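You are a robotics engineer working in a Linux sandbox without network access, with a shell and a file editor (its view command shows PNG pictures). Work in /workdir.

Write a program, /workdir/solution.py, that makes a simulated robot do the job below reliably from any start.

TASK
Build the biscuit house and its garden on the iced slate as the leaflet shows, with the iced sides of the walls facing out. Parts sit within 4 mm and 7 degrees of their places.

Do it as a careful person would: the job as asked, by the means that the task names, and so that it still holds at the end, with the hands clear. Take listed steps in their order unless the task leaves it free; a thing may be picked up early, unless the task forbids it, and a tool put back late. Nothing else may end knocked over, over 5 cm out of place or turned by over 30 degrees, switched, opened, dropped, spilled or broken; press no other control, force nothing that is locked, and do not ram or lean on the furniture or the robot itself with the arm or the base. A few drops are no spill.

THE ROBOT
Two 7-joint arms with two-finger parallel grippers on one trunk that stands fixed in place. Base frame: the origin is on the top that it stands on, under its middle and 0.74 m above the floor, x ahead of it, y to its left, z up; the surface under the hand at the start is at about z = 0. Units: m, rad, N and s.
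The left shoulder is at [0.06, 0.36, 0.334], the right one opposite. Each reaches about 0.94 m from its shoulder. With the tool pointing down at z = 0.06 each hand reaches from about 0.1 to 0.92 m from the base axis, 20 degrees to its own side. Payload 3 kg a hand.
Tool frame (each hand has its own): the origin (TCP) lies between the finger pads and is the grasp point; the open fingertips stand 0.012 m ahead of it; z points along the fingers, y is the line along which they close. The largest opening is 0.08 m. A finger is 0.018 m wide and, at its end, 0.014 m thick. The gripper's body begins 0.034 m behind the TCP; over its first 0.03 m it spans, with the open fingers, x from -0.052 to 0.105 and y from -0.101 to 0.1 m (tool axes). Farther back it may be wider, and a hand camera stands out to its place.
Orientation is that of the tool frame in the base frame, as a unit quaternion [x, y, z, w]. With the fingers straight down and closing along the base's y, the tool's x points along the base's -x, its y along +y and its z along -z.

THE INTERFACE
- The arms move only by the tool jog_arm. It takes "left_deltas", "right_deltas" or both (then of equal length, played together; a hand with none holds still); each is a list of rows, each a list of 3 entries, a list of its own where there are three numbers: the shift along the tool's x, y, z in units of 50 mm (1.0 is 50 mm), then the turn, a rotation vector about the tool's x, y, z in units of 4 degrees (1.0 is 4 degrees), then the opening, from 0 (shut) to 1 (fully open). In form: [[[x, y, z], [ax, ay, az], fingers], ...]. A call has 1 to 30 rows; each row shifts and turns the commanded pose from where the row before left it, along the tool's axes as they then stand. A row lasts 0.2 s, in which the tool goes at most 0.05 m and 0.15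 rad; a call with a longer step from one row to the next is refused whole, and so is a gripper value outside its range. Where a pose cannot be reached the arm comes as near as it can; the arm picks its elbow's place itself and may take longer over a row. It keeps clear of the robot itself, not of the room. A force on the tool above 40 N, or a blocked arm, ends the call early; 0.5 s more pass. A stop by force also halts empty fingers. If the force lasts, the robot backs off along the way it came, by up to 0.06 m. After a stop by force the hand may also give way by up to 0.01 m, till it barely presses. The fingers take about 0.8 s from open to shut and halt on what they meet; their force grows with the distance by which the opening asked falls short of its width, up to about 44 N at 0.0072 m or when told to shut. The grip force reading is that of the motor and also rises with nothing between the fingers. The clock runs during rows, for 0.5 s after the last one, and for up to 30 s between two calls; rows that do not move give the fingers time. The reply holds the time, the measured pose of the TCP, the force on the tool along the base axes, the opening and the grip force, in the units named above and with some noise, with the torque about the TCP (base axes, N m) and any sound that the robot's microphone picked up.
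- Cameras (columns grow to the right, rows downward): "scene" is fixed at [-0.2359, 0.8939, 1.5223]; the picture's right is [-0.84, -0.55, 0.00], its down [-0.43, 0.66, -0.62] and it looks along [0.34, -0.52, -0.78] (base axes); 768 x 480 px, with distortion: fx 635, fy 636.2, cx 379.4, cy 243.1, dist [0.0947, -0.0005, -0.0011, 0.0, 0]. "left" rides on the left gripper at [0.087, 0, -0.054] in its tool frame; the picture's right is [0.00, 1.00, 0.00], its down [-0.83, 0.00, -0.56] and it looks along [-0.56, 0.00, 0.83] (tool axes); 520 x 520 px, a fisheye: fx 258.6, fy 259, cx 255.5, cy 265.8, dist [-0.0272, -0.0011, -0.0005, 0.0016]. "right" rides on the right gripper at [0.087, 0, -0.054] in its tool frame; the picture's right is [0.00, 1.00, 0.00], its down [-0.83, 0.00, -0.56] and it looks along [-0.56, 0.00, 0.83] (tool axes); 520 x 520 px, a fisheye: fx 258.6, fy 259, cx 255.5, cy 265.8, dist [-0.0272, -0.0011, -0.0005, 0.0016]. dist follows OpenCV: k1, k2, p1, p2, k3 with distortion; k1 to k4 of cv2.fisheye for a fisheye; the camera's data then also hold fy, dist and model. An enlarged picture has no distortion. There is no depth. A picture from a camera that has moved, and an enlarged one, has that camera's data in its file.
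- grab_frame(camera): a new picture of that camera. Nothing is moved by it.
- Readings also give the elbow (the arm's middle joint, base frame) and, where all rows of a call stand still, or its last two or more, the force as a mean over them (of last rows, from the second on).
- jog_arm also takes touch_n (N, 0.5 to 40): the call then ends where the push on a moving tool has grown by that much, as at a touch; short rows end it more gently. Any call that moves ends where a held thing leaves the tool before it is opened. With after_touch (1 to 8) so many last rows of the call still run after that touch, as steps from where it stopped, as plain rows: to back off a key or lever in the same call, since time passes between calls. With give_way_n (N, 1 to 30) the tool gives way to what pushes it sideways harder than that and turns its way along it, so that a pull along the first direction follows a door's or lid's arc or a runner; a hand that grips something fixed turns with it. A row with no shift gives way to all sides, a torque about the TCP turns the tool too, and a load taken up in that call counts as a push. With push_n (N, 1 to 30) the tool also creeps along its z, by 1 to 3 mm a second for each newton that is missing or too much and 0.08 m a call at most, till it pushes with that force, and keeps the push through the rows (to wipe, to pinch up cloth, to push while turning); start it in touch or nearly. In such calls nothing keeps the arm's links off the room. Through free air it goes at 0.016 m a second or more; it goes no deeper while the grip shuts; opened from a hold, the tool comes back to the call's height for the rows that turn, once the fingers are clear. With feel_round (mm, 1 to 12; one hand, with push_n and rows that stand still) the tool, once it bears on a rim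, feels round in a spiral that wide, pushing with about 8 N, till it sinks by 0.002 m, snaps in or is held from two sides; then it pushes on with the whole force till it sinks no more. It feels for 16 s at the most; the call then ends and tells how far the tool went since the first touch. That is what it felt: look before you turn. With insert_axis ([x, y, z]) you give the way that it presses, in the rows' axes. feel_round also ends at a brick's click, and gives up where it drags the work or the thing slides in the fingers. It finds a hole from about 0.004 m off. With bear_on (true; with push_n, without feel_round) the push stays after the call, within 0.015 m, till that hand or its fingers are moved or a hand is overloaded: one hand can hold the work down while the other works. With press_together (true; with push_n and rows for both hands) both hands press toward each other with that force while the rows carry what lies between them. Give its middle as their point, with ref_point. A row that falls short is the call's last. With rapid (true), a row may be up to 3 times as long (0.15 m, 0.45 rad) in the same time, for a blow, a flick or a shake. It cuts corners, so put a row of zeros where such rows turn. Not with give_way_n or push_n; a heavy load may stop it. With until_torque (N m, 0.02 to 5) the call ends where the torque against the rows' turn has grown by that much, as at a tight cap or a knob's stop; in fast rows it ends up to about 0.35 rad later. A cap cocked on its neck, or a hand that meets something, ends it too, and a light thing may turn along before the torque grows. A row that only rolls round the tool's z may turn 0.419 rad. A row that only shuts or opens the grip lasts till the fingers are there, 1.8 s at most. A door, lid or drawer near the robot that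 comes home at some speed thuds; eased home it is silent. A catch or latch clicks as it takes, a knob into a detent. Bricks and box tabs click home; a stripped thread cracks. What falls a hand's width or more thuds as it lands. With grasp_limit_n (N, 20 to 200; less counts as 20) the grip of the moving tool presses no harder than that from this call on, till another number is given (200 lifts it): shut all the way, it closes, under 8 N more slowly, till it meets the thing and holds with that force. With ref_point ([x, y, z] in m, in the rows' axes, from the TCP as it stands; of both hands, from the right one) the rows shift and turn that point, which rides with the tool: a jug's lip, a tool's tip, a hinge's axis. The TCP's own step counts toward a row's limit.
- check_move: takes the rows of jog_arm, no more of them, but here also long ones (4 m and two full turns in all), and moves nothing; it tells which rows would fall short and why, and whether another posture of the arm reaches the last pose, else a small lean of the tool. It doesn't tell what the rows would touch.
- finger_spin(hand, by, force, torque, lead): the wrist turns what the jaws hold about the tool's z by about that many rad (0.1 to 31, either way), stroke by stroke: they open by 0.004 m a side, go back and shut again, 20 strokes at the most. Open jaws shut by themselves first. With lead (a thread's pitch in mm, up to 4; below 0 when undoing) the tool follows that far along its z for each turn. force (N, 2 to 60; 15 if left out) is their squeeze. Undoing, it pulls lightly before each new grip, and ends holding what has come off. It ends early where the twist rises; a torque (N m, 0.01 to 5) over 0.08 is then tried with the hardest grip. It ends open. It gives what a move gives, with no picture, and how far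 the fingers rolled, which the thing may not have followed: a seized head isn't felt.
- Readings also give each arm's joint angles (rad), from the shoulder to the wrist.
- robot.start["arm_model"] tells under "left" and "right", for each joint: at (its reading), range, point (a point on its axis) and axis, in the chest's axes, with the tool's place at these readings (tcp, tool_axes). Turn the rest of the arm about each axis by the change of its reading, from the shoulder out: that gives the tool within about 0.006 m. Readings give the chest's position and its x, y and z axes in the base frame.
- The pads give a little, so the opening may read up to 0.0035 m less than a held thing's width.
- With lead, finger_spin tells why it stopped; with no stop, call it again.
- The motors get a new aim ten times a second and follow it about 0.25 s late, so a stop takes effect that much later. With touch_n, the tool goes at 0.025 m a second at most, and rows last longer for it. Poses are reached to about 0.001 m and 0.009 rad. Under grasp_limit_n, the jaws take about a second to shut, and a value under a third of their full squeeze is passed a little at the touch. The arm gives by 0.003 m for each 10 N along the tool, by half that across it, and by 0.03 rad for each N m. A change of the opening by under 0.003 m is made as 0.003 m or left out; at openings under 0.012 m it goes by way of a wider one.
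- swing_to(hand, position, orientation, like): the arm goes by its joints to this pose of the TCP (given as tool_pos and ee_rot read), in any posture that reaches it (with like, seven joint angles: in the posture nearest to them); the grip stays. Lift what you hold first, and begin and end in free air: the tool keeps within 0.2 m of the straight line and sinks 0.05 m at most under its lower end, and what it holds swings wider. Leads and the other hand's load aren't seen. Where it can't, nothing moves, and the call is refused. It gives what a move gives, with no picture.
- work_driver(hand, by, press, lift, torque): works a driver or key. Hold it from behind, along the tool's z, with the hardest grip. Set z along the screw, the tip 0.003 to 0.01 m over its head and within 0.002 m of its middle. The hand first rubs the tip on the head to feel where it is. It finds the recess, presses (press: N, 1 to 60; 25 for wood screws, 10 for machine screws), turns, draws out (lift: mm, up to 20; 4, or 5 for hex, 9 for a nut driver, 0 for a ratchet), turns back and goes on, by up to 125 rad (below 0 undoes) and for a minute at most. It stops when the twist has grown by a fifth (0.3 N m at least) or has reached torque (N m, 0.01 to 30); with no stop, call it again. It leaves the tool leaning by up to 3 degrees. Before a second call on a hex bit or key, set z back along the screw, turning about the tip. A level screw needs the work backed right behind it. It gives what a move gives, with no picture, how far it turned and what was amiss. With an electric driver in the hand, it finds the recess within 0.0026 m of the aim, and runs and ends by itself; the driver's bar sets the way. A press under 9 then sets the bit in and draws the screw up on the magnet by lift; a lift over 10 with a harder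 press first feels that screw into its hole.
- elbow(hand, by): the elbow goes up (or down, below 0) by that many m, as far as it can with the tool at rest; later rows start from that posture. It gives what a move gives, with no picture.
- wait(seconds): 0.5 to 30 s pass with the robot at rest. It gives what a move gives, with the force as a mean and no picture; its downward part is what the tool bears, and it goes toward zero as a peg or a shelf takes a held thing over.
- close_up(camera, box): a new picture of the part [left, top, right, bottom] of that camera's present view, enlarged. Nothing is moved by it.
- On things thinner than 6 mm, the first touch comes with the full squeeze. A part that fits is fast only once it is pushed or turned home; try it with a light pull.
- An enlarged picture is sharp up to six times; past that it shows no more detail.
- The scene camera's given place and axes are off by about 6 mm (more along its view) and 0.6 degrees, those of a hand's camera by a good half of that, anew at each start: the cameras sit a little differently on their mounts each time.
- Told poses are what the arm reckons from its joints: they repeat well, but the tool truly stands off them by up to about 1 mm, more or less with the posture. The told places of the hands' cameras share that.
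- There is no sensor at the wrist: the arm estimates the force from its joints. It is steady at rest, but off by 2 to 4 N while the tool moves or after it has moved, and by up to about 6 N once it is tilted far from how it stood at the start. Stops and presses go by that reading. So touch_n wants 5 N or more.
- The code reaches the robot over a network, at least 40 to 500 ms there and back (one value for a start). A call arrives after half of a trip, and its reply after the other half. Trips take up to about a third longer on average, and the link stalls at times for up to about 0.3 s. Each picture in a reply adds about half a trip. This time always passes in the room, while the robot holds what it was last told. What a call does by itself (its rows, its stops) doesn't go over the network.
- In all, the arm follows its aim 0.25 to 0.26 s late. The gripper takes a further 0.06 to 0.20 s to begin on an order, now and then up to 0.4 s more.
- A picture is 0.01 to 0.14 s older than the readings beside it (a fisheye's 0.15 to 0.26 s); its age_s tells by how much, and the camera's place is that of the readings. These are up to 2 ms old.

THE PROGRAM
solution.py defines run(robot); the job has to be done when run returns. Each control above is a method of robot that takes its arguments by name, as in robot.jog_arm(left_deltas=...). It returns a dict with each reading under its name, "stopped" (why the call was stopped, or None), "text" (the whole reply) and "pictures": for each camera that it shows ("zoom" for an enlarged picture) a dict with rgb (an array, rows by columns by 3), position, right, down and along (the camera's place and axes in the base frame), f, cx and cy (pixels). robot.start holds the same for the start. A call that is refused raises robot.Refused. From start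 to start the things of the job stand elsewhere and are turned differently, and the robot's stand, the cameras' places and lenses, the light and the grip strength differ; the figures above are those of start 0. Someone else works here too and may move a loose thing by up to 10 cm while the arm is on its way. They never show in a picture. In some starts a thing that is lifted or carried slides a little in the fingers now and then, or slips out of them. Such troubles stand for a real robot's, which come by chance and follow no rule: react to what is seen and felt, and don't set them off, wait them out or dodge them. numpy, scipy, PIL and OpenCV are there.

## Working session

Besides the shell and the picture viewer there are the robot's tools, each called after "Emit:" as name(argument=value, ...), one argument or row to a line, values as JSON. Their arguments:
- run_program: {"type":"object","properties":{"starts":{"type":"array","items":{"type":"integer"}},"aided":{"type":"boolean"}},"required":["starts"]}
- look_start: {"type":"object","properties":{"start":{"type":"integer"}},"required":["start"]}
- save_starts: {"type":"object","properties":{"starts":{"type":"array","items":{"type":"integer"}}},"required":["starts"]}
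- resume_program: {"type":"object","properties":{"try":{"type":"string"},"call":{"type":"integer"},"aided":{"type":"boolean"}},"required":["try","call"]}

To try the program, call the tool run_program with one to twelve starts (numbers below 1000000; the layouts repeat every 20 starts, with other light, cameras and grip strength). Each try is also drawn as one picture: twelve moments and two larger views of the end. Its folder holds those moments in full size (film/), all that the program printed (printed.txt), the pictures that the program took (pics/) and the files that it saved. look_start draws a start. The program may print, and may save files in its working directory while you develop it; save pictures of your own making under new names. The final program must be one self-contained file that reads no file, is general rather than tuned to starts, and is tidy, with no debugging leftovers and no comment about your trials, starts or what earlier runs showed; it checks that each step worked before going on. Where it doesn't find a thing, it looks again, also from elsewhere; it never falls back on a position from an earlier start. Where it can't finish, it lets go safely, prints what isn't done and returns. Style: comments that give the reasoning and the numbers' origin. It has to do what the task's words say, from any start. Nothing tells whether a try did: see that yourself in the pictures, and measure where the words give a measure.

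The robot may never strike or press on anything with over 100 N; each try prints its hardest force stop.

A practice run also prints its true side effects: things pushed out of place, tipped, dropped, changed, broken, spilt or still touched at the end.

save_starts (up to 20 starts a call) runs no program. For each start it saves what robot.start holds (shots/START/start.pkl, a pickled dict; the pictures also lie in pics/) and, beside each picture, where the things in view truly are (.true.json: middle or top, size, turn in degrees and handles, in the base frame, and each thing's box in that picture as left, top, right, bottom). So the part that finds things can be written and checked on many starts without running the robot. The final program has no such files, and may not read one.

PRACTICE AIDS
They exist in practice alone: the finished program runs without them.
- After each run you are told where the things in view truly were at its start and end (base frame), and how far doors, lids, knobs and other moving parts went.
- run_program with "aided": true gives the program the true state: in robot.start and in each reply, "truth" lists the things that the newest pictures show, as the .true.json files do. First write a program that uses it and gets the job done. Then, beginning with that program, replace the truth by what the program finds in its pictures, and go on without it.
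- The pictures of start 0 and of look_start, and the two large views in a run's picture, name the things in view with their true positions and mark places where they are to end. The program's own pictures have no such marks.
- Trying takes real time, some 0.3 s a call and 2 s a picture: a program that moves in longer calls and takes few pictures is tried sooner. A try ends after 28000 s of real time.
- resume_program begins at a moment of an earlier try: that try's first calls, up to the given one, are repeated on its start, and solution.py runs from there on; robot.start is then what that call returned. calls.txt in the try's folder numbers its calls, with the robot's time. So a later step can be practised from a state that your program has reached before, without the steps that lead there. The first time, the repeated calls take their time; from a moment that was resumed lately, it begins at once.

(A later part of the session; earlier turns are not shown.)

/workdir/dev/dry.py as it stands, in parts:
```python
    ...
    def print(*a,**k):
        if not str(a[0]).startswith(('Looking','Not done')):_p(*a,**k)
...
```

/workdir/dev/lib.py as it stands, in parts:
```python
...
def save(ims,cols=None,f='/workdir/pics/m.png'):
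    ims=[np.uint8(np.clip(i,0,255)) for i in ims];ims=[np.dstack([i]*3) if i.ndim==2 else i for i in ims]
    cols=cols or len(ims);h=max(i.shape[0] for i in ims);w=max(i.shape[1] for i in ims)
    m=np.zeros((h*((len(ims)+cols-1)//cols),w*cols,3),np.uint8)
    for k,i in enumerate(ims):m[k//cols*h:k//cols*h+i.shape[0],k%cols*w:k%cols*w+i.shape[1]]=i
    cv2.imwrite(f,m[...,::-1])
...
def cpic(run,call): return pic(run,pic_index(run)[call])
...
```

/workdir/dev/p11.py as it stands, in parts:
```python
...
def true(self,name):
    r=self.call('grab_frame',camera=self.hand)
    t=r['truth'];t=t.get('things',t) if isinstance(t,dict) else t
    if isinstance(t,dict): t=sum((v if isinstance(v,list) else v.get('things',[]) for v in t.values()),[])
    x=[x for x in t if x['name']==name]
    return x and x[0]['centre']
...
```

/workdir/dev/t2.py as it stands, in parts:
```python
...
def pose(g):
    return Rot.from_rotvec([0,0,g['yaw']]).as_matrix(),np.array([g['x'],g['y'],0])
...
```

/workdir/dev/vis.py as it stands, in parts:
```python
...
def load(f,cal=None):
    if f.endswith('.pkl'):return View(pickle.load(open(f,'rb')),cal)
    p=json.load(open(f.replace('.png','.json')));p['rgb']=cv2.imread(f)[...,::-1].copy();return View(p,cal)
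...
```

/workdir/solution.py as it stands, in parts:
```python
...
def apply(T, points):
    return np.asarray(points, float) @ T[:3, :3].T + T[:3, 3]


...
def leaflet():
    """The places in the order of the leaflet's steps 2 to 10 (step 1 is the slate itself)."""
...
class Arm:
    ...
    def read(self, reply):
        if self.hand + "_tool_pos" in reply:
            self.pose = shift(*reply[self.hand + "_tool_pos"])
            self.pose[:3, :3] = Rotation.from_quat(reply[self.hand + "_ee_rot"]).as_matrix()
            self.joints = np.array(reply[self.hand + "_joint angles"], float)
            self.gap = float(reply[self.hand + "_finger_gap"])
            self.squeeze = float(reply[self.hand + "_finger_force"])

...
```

Emit:
resume_program(
  try="054_start193",
  call=921,
)

```text
start 193: the program ran to its end; ended at 1584 s after 1 calls; force stops 0; side effects: house tip broken; picture: runs/055_start193/film.png
truly, at the start (base frame, m): iced slate middle [0.292, 0.06, 0.014], turned 1.0 degrees; door gable middle [0.395, 0.402, 0.054], turned -90.0 degrees; biscuit wall middle [0.395, 0.273, 0.036], turned -90.0 degrees; biscuit roof middle [0.42, -0.165, 0.031], turned -90.0 degrees; biscuit fence middle [0.325, 0.438, 0.026], turned -90.0 degrees; round window gable middle [0.46, 0.402, 0.054], turned -90.0 degrees; biscuit wall middle [0.46, 0.273, 0.036], turned -90.0 degrees; biscuit roof middle [0.42, -0.26, 0.031], turned -90.0 degrees; biscuit fence middle [0.325, 0.358, 0.026], turned -90.0 degrees; wafer roll middle [0.259, 0.395, 0.024], turned 0.0 degrees; sugar snowman middle [0.307, 0.501, 0.024], turned 80.0 degrees; chocolate stick middle [0.46, -0.345, 0.046], turned -90.0 degrees; large star biscuit middle [0.265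, -0.117, 0.015], turned -157.0 degrees; medium star biscuit middle [0.28, -0.293, 0.016], turned -90.0 degrees; small star biscuit middle [0.28, -0.232, 0.016], turned -90.0 degrees; tiny star biscuit middle [0.263, -0.424, 0.006], turned 55.0 degrees
truly, at the end (base frame, m): iced slate middle [0.292, 0.06, 0.014], turned 1.0 degrees; door gable middle [0.251, 0.035, 0.06], turned 1.0 degrees; biscuit wall middle [0.203, 0.083, 0.042], turned -88.0 degrees; biscuit roof middle [0.21, 0.083, 0.094], turned 1.0 degrees; biscuit fence middle [0.325, 0.438, 0.026], turned -90.0 degrees; round window gable middle [0.248, 0.135, 0.06], turned -179.0 degrees; biscuit wall middle [0.296, 0.086, 0.042], turned 91.0 degrees; biscuit roof middle [0.289, 0.086, 0.094], turned 1.0 degrees; biscuit fence middle [0.325, 0.358, 0.026], turned -90.0 degrees; wafer roll middle [0.249, 0.084, 0.112], turned -179.0 degrees; sugar snowman middle [0.332, -0.16, 0.034], turned 24.0 degrees; chocolate stick middle [0.382, 0.092, 0.052], turned -3.0 degrees; large star biscuit middle [0.382, 0.092, 0.034], turned -59.0 degrees; medium star biscuit middle [0.382, 0.092, 0.045], turned -118.0 degrees; small star biscuit middle [0.382, 0.092, 0.056], turned -118.0 degrees; tiny star biscuit middle [0.363, -0.424, 0.006], turned 55.0 degrees
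{'left_finger_gap': 0.0799, 'left_finger_force': 0.1, 'right_finger_gap': 0.0187, 'right_finger_force': 0.1}
```

```bash
cd /workdir && cp /tmp/final_054.py solution.py && sed -n 2092,2160p solution.py && grep -n "def confirm" -A42 solution.py
```

```text
OVERVIEW = (0.33, 0.0, -30, 78, 0.42)
BENCH_VIEWS = [(0.42, 0.27, 0, 58, 0.34), (0.36, 0.30, 90, 68, 0.36), (0.28, 0.40, -175, 72, 0.36),
               (0.38, 0.38, -80, 72, 0.36)]
GOOD_FIT, POOR_FIT = 0.33, 0.2      # see quality()
# What to expect of the slate in a view, given another one: each posture has its own error.
BETWEEN_POSTURES = [0.002, 0.002, 0.001, radians(0.15), radians(0.15), radians(0.3)]
# The pads fix a part along the line on which they close; it may slide and swivel between them.
IN_THE_FINGERS = [0.003, 0.001, 0.002, 0.02, 0.1, 0.04]
# The share by which a part may be squeezed narrower, along that line and across it.
GIVE = {FENCE: 0.06, **dict.fromkeys(STARS, 0.03)}


def alike(kind):
    """Until their icing has been looked at, the two gables are alike."""
    return DOOR_GABLE if kind is WINDOW_GABLE else kind


def slate_rims(slate):
    """The piped rims of grooves and sockets, which hide the foot of a part."""
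    return SLATE_SOLIDS.at(slate).only(slice(1, None))


def swivelled(arm, degrees, pivot=PAD_END - 0.003):
    """The poses of the part in this hand after it has swivelled between the pads."""
    return [arm.pose @ shift(z=pivot) @ turn(radians(a) * Y) @ shift(z=-pivot) @ inv(arm.grasp) for a in degrees]


def fit_held(kind, pose, pads, own, watched, slate, solids, looseness=1.0):
    """Fits a held part and the slate together, in the holding hand's view and the other one's.
    `slate` is as the other hand sees it. Gives the poses of both as the holding arm reckons, and
    how well the views agree with the part's."""
    spreads = np.array(BETWEEN_POSTURES + IN_THE_FINGERS + [GIVE.get(kind, 1e-6)] * 2)
    if kind in STARS + [TIP]:
        spreads[11] = 0.15
    elif kind.colours == "biscuit":     # gripped by its faces, it lies flat on the pads
        spreads[[9, 11]] = 0.004
    spreads[6:12] *= looseness
    in_pads, hiding = inv(pads) @ pose, solids + slate_rims(slate)

    def poses(numbers):
        axes = turn(-yaw_of(inv(in_pads) @ turn(pi / 2 * Z)) * Z)
        squeezed = inv(axes) @ np.diag([*1 + numbers[12:], 1, 1]) @ axes
        S, P = slate @ nudge(numbers[:6]), pads @ nudge(numbers[6:12]) @ in_pads @ squeezed
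        return S, P, slate @ inv(S) @ P

    def match(numbers, reach):
        S, P, seen = poses(numbers)
        return [match_slate(own, S, reach, solids + kind.solids.at(P)), match_part(kind, P, own, reach, hiding),
                match_part(kind, seen, watched, reach, hiding)]

    offset = inv(slate) @ fit_slate(own, slate, solids + kind.solids.at(pose))[0]
    numbers = np.r_[offset[:3, 3], rotvec_of(offset), np.zeros(8)]
    numbers[6:] = best_guess(match(numbers, 0.007)[1:], lambda six: poses(np.r_[numbers[:6], six])[1:], spreads[6:])
    for reach in (0.002, 0.0013, 0.001):
        matches = match(numbers, reach)
        numbers = solve(lambda u: np.concatenate([softened(m.misses(T)) for m, T in zip(matches, poses(u))]),
                        spreads, numbers)
    S, P, seen = poses(numbers)
    weights = [min(len(m.points), 20) + 1 for m in matches[1:]]     # a view may show next to nothing of it
    agreed = np.average([agreement(matches[1:2], P), agreement(matches[2:], seen)], weights=weights)
    return S, poses(np.r_[numbers[:12], 0, 0])[1], agreed


class Lookout:
    """Takes the pictures that tell where things are, and keeps the scene up to date."""

    def __init__(self, arms, pilot):
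        self.arms, self.pilot, self.scene = arms, pilot, pilot.scene
        self.is_watched = False
2253:    def confirm(self, arm, part):
2254-        """Measures a part from just above its grasp; tells whether it is still there."""
2255-        kind = part.kind
2256-        view = arm.snap(apply(part.pose, kind.mesh.points))
2257-        solids = self.scene.part_solids(part) + kind.rack_under(part.pose) + self.scene.room.grown(-0.006)
2258-        pose = search(kind, slightly_turned(kind, slid(kind, part.pose, [view], solids)),
2259-                      lattice(steps(0.004, 0.002), steps(0.004, 0.002), [0]), [view], solids)[1]
2260-        tilt = 0.02 if part.is_upright else 0.1
2261-        # That search can't tell how the tip's fine ribs are turned, nor one star of the tree from the next.
2262-        guesses = (slightly_turned(kind, pose) if kind is TIP else [pose]) + [part.pose] * bool(part.place)
2263-        pose, agreed = max((refine(kind, guess, [view], [0.002, 0.002, 0.0005, tilt, tilt, 0.1], solids)
2264-                            for guess in guesses), key=lambda fit: fit[1])
2265-        rating = agreed / 2 if part.place else quality(kind, pose, agreed, [view], solids)
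2266-        if rating > POOR_FIT:
2267-            self.scene.lay(part, pose)
2268-        return rating > POOR_FIT
2269-
2270-    def post_watcher(self, arm, goal, postures):
2271-        """Brings the other hand's camera to where it sees a part at its goal, and the slate,
2272-        from another side than the holding hand's camera does."""
2273-        watcher, target = arm.other, goal.middle
2274-        tool = arm.kinematics.forward(postures[-1])[0][0]
2275-        own_sight = unit(target - (tool @ arm.eye.mount)[:3, 3])
2276-        hiding = self.scene.part_solids() + self.scene.room.above(0.03) + arm.bodies(postures[-1]) + MAST
2277-        skin = apply(goal.pose, goal.kind.skin)
2278-        rim = apply(self.scene.slate, slate_edges(Z)[0][::8])
2279-        choices = []
2280-        for heading, pitch, distance in itertools.product(around(18), (22, 30, 40, 52), (0.32, 0.40, 0.50, 0.62)):
2281-            pose = viewpoint(watcher, target, heading, radians(pitch), distance)
2282-            camera = (pose @ watcher.eye.mount)[:3, 3]
2283-            across = norm(np.cross(own_sight, unit(target - camera)))
2284-            seen = (1 - hiding.hide(camera, skin).mean()) * (1 - hiding.hide(camera, rim).mean())
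2285-            cramped = 10 * max(0, 0.2 - pose[0, 3])         # beside the mast
2286-            choices.append((5 * (1 - seen * across) + 3 * distance + abs(pitch - 30) / 100 + cramped, pose))
2287-        watcher.open_wide()
2288-        self.is_watched = self.pilot.go_to_one_of(watcher, choices, union(arm.bodies(joints) for joints in postures))
2289-        watcher.rest()
2290-
2291-    def both_views(self, arm, part):
2292-        """The hand's own view and the watcher's, with the slate as the watcher sees it. Where the
2293-        other hand has found no place to watch from, the own camera stands in for it."""
2294-        scene, watcher = self.scene, arm.other if self.is_watched else arm
2295-        watched = watcher.snap(np.r_[apply(scene.slate, SLATE_CORNERS), apply(part.pose, part.kind.skin)])
```

```bash
cd /workdir && export OMP_NUM_THREADS=1 && cmp solution.py runs/054_start199/solution.py && echo same-as-tested && cat > /tmp/chk.py <<'E'
import numpy as np, sys
sys.path.insert(0,'/workdir'); import solution as S
P=[p for s in S.leaflet() for p in s]
idx=dict(G=[0],D=[1],W=[2,3],R=[4,5],O=[6],a=[8],b=[9],c=[10],d=[11],T=[12],F=[13,14],N=[15])
sym=dict(G=360,D=360,W=360,R=180,O=180,a=60,b=60,c=60,d=60,F=180)
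T={188:"359 54 -100;D 342 100 -100;W 401 137 170;R 398 130 80;F 279 64 80;G 441 83 80;W 382 45 -10;R 385 53 -100;F 295 154 80;O 391 91 -100;N 283 -19 0;a 372 -39 80;b 372 -39 140;c 373 -39 -159;d 373 -40 -99;T 373 -39 0",
189:"307 62 175;D 351 82 175;R 385 29 -5;F 401 134 -5;G 342 -17 -5;W 300 36 -95;R 307 36 175;F 309 142 -5;O 346 33 175;N 227 131 0;a 214 40 115;b 214 40 -65;c 215 40 175;d 215 40 -7;T 216 40 0",
190:"266 60 -22;D 218 53 -21;W 280 82 68;R 273 85 -22;F 241 -16 -21;G 255 145 159;R 200 115 158;F 155 18 157;O 237 100 158;N 323 -29 0;a 361 55 -142;b 360 54 -141;c 361 55 159;d 360 55 -82;T 360 54 0",
191:"282 -49 145;D 330 -53 145;W 339 -121 55;R 334 -116 -35;F 324 19 -35;G 272 -136 -35;W 263 -68 -125;R 269 -72 -35;F 400 -34 -36;O 302 -94 145;N 248 51 0;a 192 -21 83;b 192 -22 -36;c 192 -22 -33;d 192 -22 24;T 192 -21 0",
192:"266 -45 178;D 309 -22 178;R 347 -74 -2;F 265 35 -2;G 306 -123 -2;W 261 -70 -92;R 268 -72 -2;F 357 32 -2;O 308 -72 -2;N 183 19 0;a 175 -72 178;b 175 -73 -122;c 176 -72 0;d 175 -73 -1;T 176 -71 0",
194:"329 71 -11;D 283 55 -11;W 248 113 -101;R 255 113 169;F 317 -9 169;G 303 153 169;R 332 97 -11;F 227 10 169;O 293 104 169;N 400 -6 0;a 423 83 49;b 423 82 48;c 423 82 -131;d 423 82 -73;T 423 82 0",
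195:"299 5 -14;D 253 -9 -14;W 219 50 -104;R 226 50 166;F 284 -74 167;G 276 88 167;W 310 29 76;R 303 31 -14;F 195 -52 166;O 264 40 166;N 367 -75 0;a 394 13 166;b 394 13 46;c 393 12 -13;d 394 14 -73;T 394 13 0",
196:"264 73 12;D 228 41 12;W 264 100 101;R 180 82 12;F 195 -22 -169;G 208 139 -168;W 173 80 -78;R 256 98 12;F 284 -4 -169;O 218 91 -168;N 360 30 0;a 346 121 131;b 346 121 -107;c 346 122 -108;d 346 120 -168;T 346 121 0",
197:"281 -42 -168;D 318 -10 -168;R 366 -50 12;F 260 35 12;G 338 -108 12;W 282 -68 -78;R 289 -66 -168;F 351 54 12;O 327 -57 12;N 185 1 0;a 199 -90 -48;b 200 -89 72;c 200 -90 -169;d 200 -90 72;T 200 -90 0",
198:"344 52 -100;D 328 97 -100;R 384 127 80;F 265 63 80;G 427 79 79;W 369 42 -10;R 370 50 -100;F 282 152 80;O 377 88 -100;N 267 -21 0;a 358 -42 -160;b 359 -42 -100;c 357 -42 -159;d 358 -42 78;T 358 -41 0",
199:"336 63 9;D 299 32 9;R 252 76 9;F 262 -29 -171;G 284 132 -171;R 330 88 9;F 352 -15 -171;O 291 82 -171;N 429 15 0;a 421 106 -51;b 421 105 -112;c 421 105 -110;d 421 104 -110;T 421 105 0"}
from collections import defaultdict
rel=defaultdict(list)
for s,t in T.items():
    h,*ps=t.split(';');x,y,a=map(float,h.split());c,n=np.cos(np.radians(a)),np.sin(np.radians(a))
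    for p in ps:
        k,u,v,w=p.split();u,v,w=float(u)-x,float(v)-y,float(w)-a
        q=np.array([c*u+n*v,-n*u+c*v]);i=min(idx[k],key=lambda i:np.linalg.norm(P[i].pose[:2,3]*1e3-q))
        m=sym.get(k);rel[i].append((*q,(w+m/3)%m-m/3 if m else 0))
for i in sorted(rel):
    r=np.array(rel[i]);g=P[i].pose[:2,3]*1e3
    print('%-14s n=%2d worst offset %.1f mm; turn in slate %.0f..%.0f'%(P[i].kind.name,len(r),np.linalg.norm(r[:,:2]-g,axis=1).max(),r[:,2].min(),r[:,2].max()))
E
python /tmp/chk.py; rm -rf __pycache__; python -c "
exec(open('/workdir/dev/lib.py').read())
ims=[]
for s in [188,189,190,191,192,194,195,196,197,198,199]:
    run='054_start%d'%s
    cs=[int(l.split()[0]) for l in open('/workdir/runs/%s/calls.txt'%run) if l.split()[3] in('close_up','grab_frame')][-4:]
    for c in (cs[0],cs[3]):
        im=cv2.resize(cpic(run,c)['rgb'],(300,300),interpolation=cv2.INTER_AREA)[::-1,::-1].copy();cv2.putText(im,str(s),(4,16),0,.55,(0,255,255),2);ims.append(im)
ims+=[np.zeros_like(ims[0])]*2
save(ims,6)"
```

```text
same-as-tested
round window gable n=11 worst offset 1.4 mm; turn in slate 179..181
door gable     n=11 worst offset 1.0 mm; turn in slate 0..1
wall           n= 9 worst offset 1.8 mm; turn in slate 89..90
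wall           n= 5 worst offset 1.7 mm; turn in slate -90..-90
roof           n=11 worst offset 8.2 mm; turn in slate 0..0
roof           n=11 worst offset 8.1 mm; turn in slate 0..0
wafer roll     n=11 worst offset 1.8 mm; turn in slate 0..0
large star     n=11 worst offset 1.3 mm; turn in slate -2..0
medium star    n=11 worst offset 1.9 mm; turn in slate -1..1
small star     n=11 worst offset 1.9 mm; turn in slate -1..2
tiny star      n=11 worst offset 2.8 mm; turn in slate -2..1
meringue tip   n=11 worst offset 1.9 mm; turn in slate 0..0
fence          n=11 worst offset 1.6 mm; turn in slate -1..0
fence          n=11 worst offset 1.3 mm; turn in slate -1..1
snowman        n=11 worst offset 1.5 mm; turn in slate 0..0
```

View /workdir/pics/m.png

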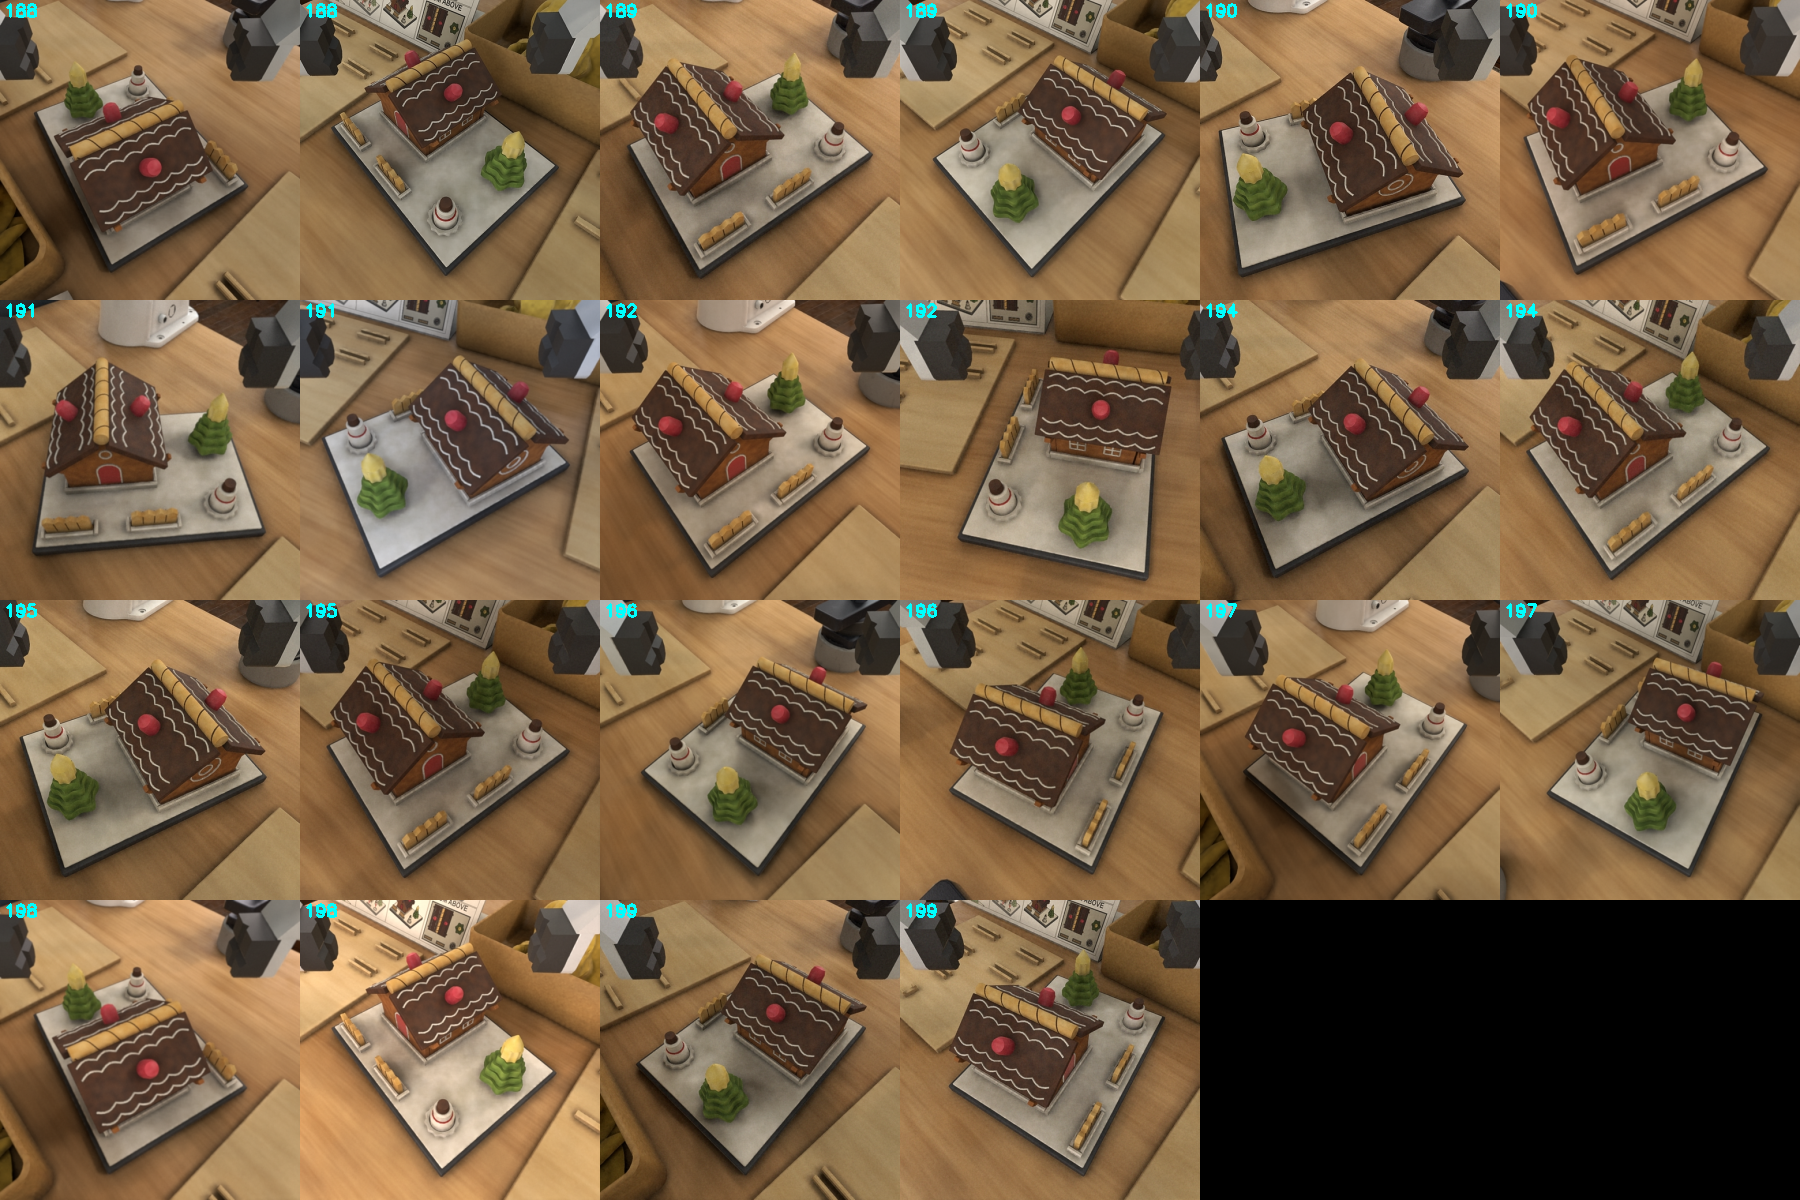

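```bash
cd /workdir && export OMP_NUM_THREADS=1 && cat >> /tmp/chk.py <<'E'
print()
for i in (4,5):
    pts=P[i].kind.mesh.points;mid=(pts.min(0)+pts.max(0))/2;g=S.apply(P[i].pose,mid)*1e3
    print('roof box middle in part',np.round(mid*1e3,1),'goal',np.round(g,1),'worst offset %.1f mm'%np.linalg.norm(np.array(rel[i])[:,:2]-g[:2],axis=1).max())
E
python /tmp/chk.py | tail -2; rm -rf __pycache__; cmp solution.py runs/054_start199/solution.py && echo same-as-tested; grep -n -E "open\(|pickle|truth|imwrite|\.save|start [0-9]" solution.py; grep -n -E "^(import|from) " solution.py
```

```text
roof box middle in part [0. 0. 3.] goal [-8.4 26.  86.5] worst offset 6.4 mm
roof box middle in part [0. 0. 3.] goal [-75.6  26.   86.5] worst offset 6.4 mm
same-as-tested
708:    def is_open(self, pixels):
995:    return sample(image, pixels), view.is_open(pixels)
1182:            seen = view.is_open(pixels) & ~solids.hide(view.position, points + pose[:3, 3])
8:import functools
9:import heapq
10:import itertools
11:import math
12:from math import pi, radians
14:import cv2
15:import numpy as np
16:from numpy.linalg import inv, norm
17:from scipy.ndimage import maximum_filter1d
18:from scipy.optimize import least_squares
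19:from scipy.spatial.transform import Rotation
```

```bash
cd /workdir && export OMP_NUM_THREADS=1 && sed -n 343,350p solution.py && cat >> /tmp/chk.py <<'E'
import glob,json
def walk(o):
    if isinstance(o,dict):
        if any(v=='biscuit roof' for v in o.values() if isinstance(v,str)): yield o
        for v in o.values(): yield from walk(v)
    elif isinstance(o,list):
        for v in o: yield from walk(v)
r=next(o for f in sorted(glob.glob('/workdir/shots/*/**/*.true.json',recursive=True)) for o in walk(json.load(open(f))));print(r)
h=r['size'][2]
for i in (4,5):
    g=S.apply(P[i].pose,np.array([0,0,h/2]))*1e3
    print('goal of middle with knob',np.round(g,1),'worst offset %.1f mm'%np.linalg.norm(np.array(rel[i])[:,:2]-g[:2],axis=1).max())
E
python /tmp/chk.py | tail -3; rm -rf __pycache__
```

```text
KNOB = 0.017        # the height of the middle of a roof's red knob
ROOF = Kind("roof", "chocolate",
            [[[(0.035, -0.065, z), (0.035, 0.065, z), (-0.035, 0.065, z), (-0.035, -0.065, z)]
              for z in (0, 0.006)]],
            box(0.035, 0.065, (0, 0.006)) + post(0.009, (0.006, 0.026)),
            grips(around(8), KNOB, 0.0172), around(2), (-30, -15, 0, 15, 30),
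            union(box(0.031, 0.005, (-0.008, 0)).at(shift(y=y)) for y in (-0.04, 0.04)), rest=0.008, pinches=FIRM_PINCH)
# Points and tangents of the four scalloped lines of icing on a roof, which show better than its edges.
{'name': 'biscuit roof', 'centre': [0.42, -0.265, 0.031], 'size': [0.07, 0.132, 0.026], 'yaw': -90.0, 'tilt': 0, 'foot_top_z': [0.018, 0.044], 'box': [-13, 14, 106, 153]}
goal of middle with knob [-2.7 26.  94.7] worst offset 0.9 mm
goal of middle with knob [-81.3  26.   94.7] worst offset 1.3 mm
```

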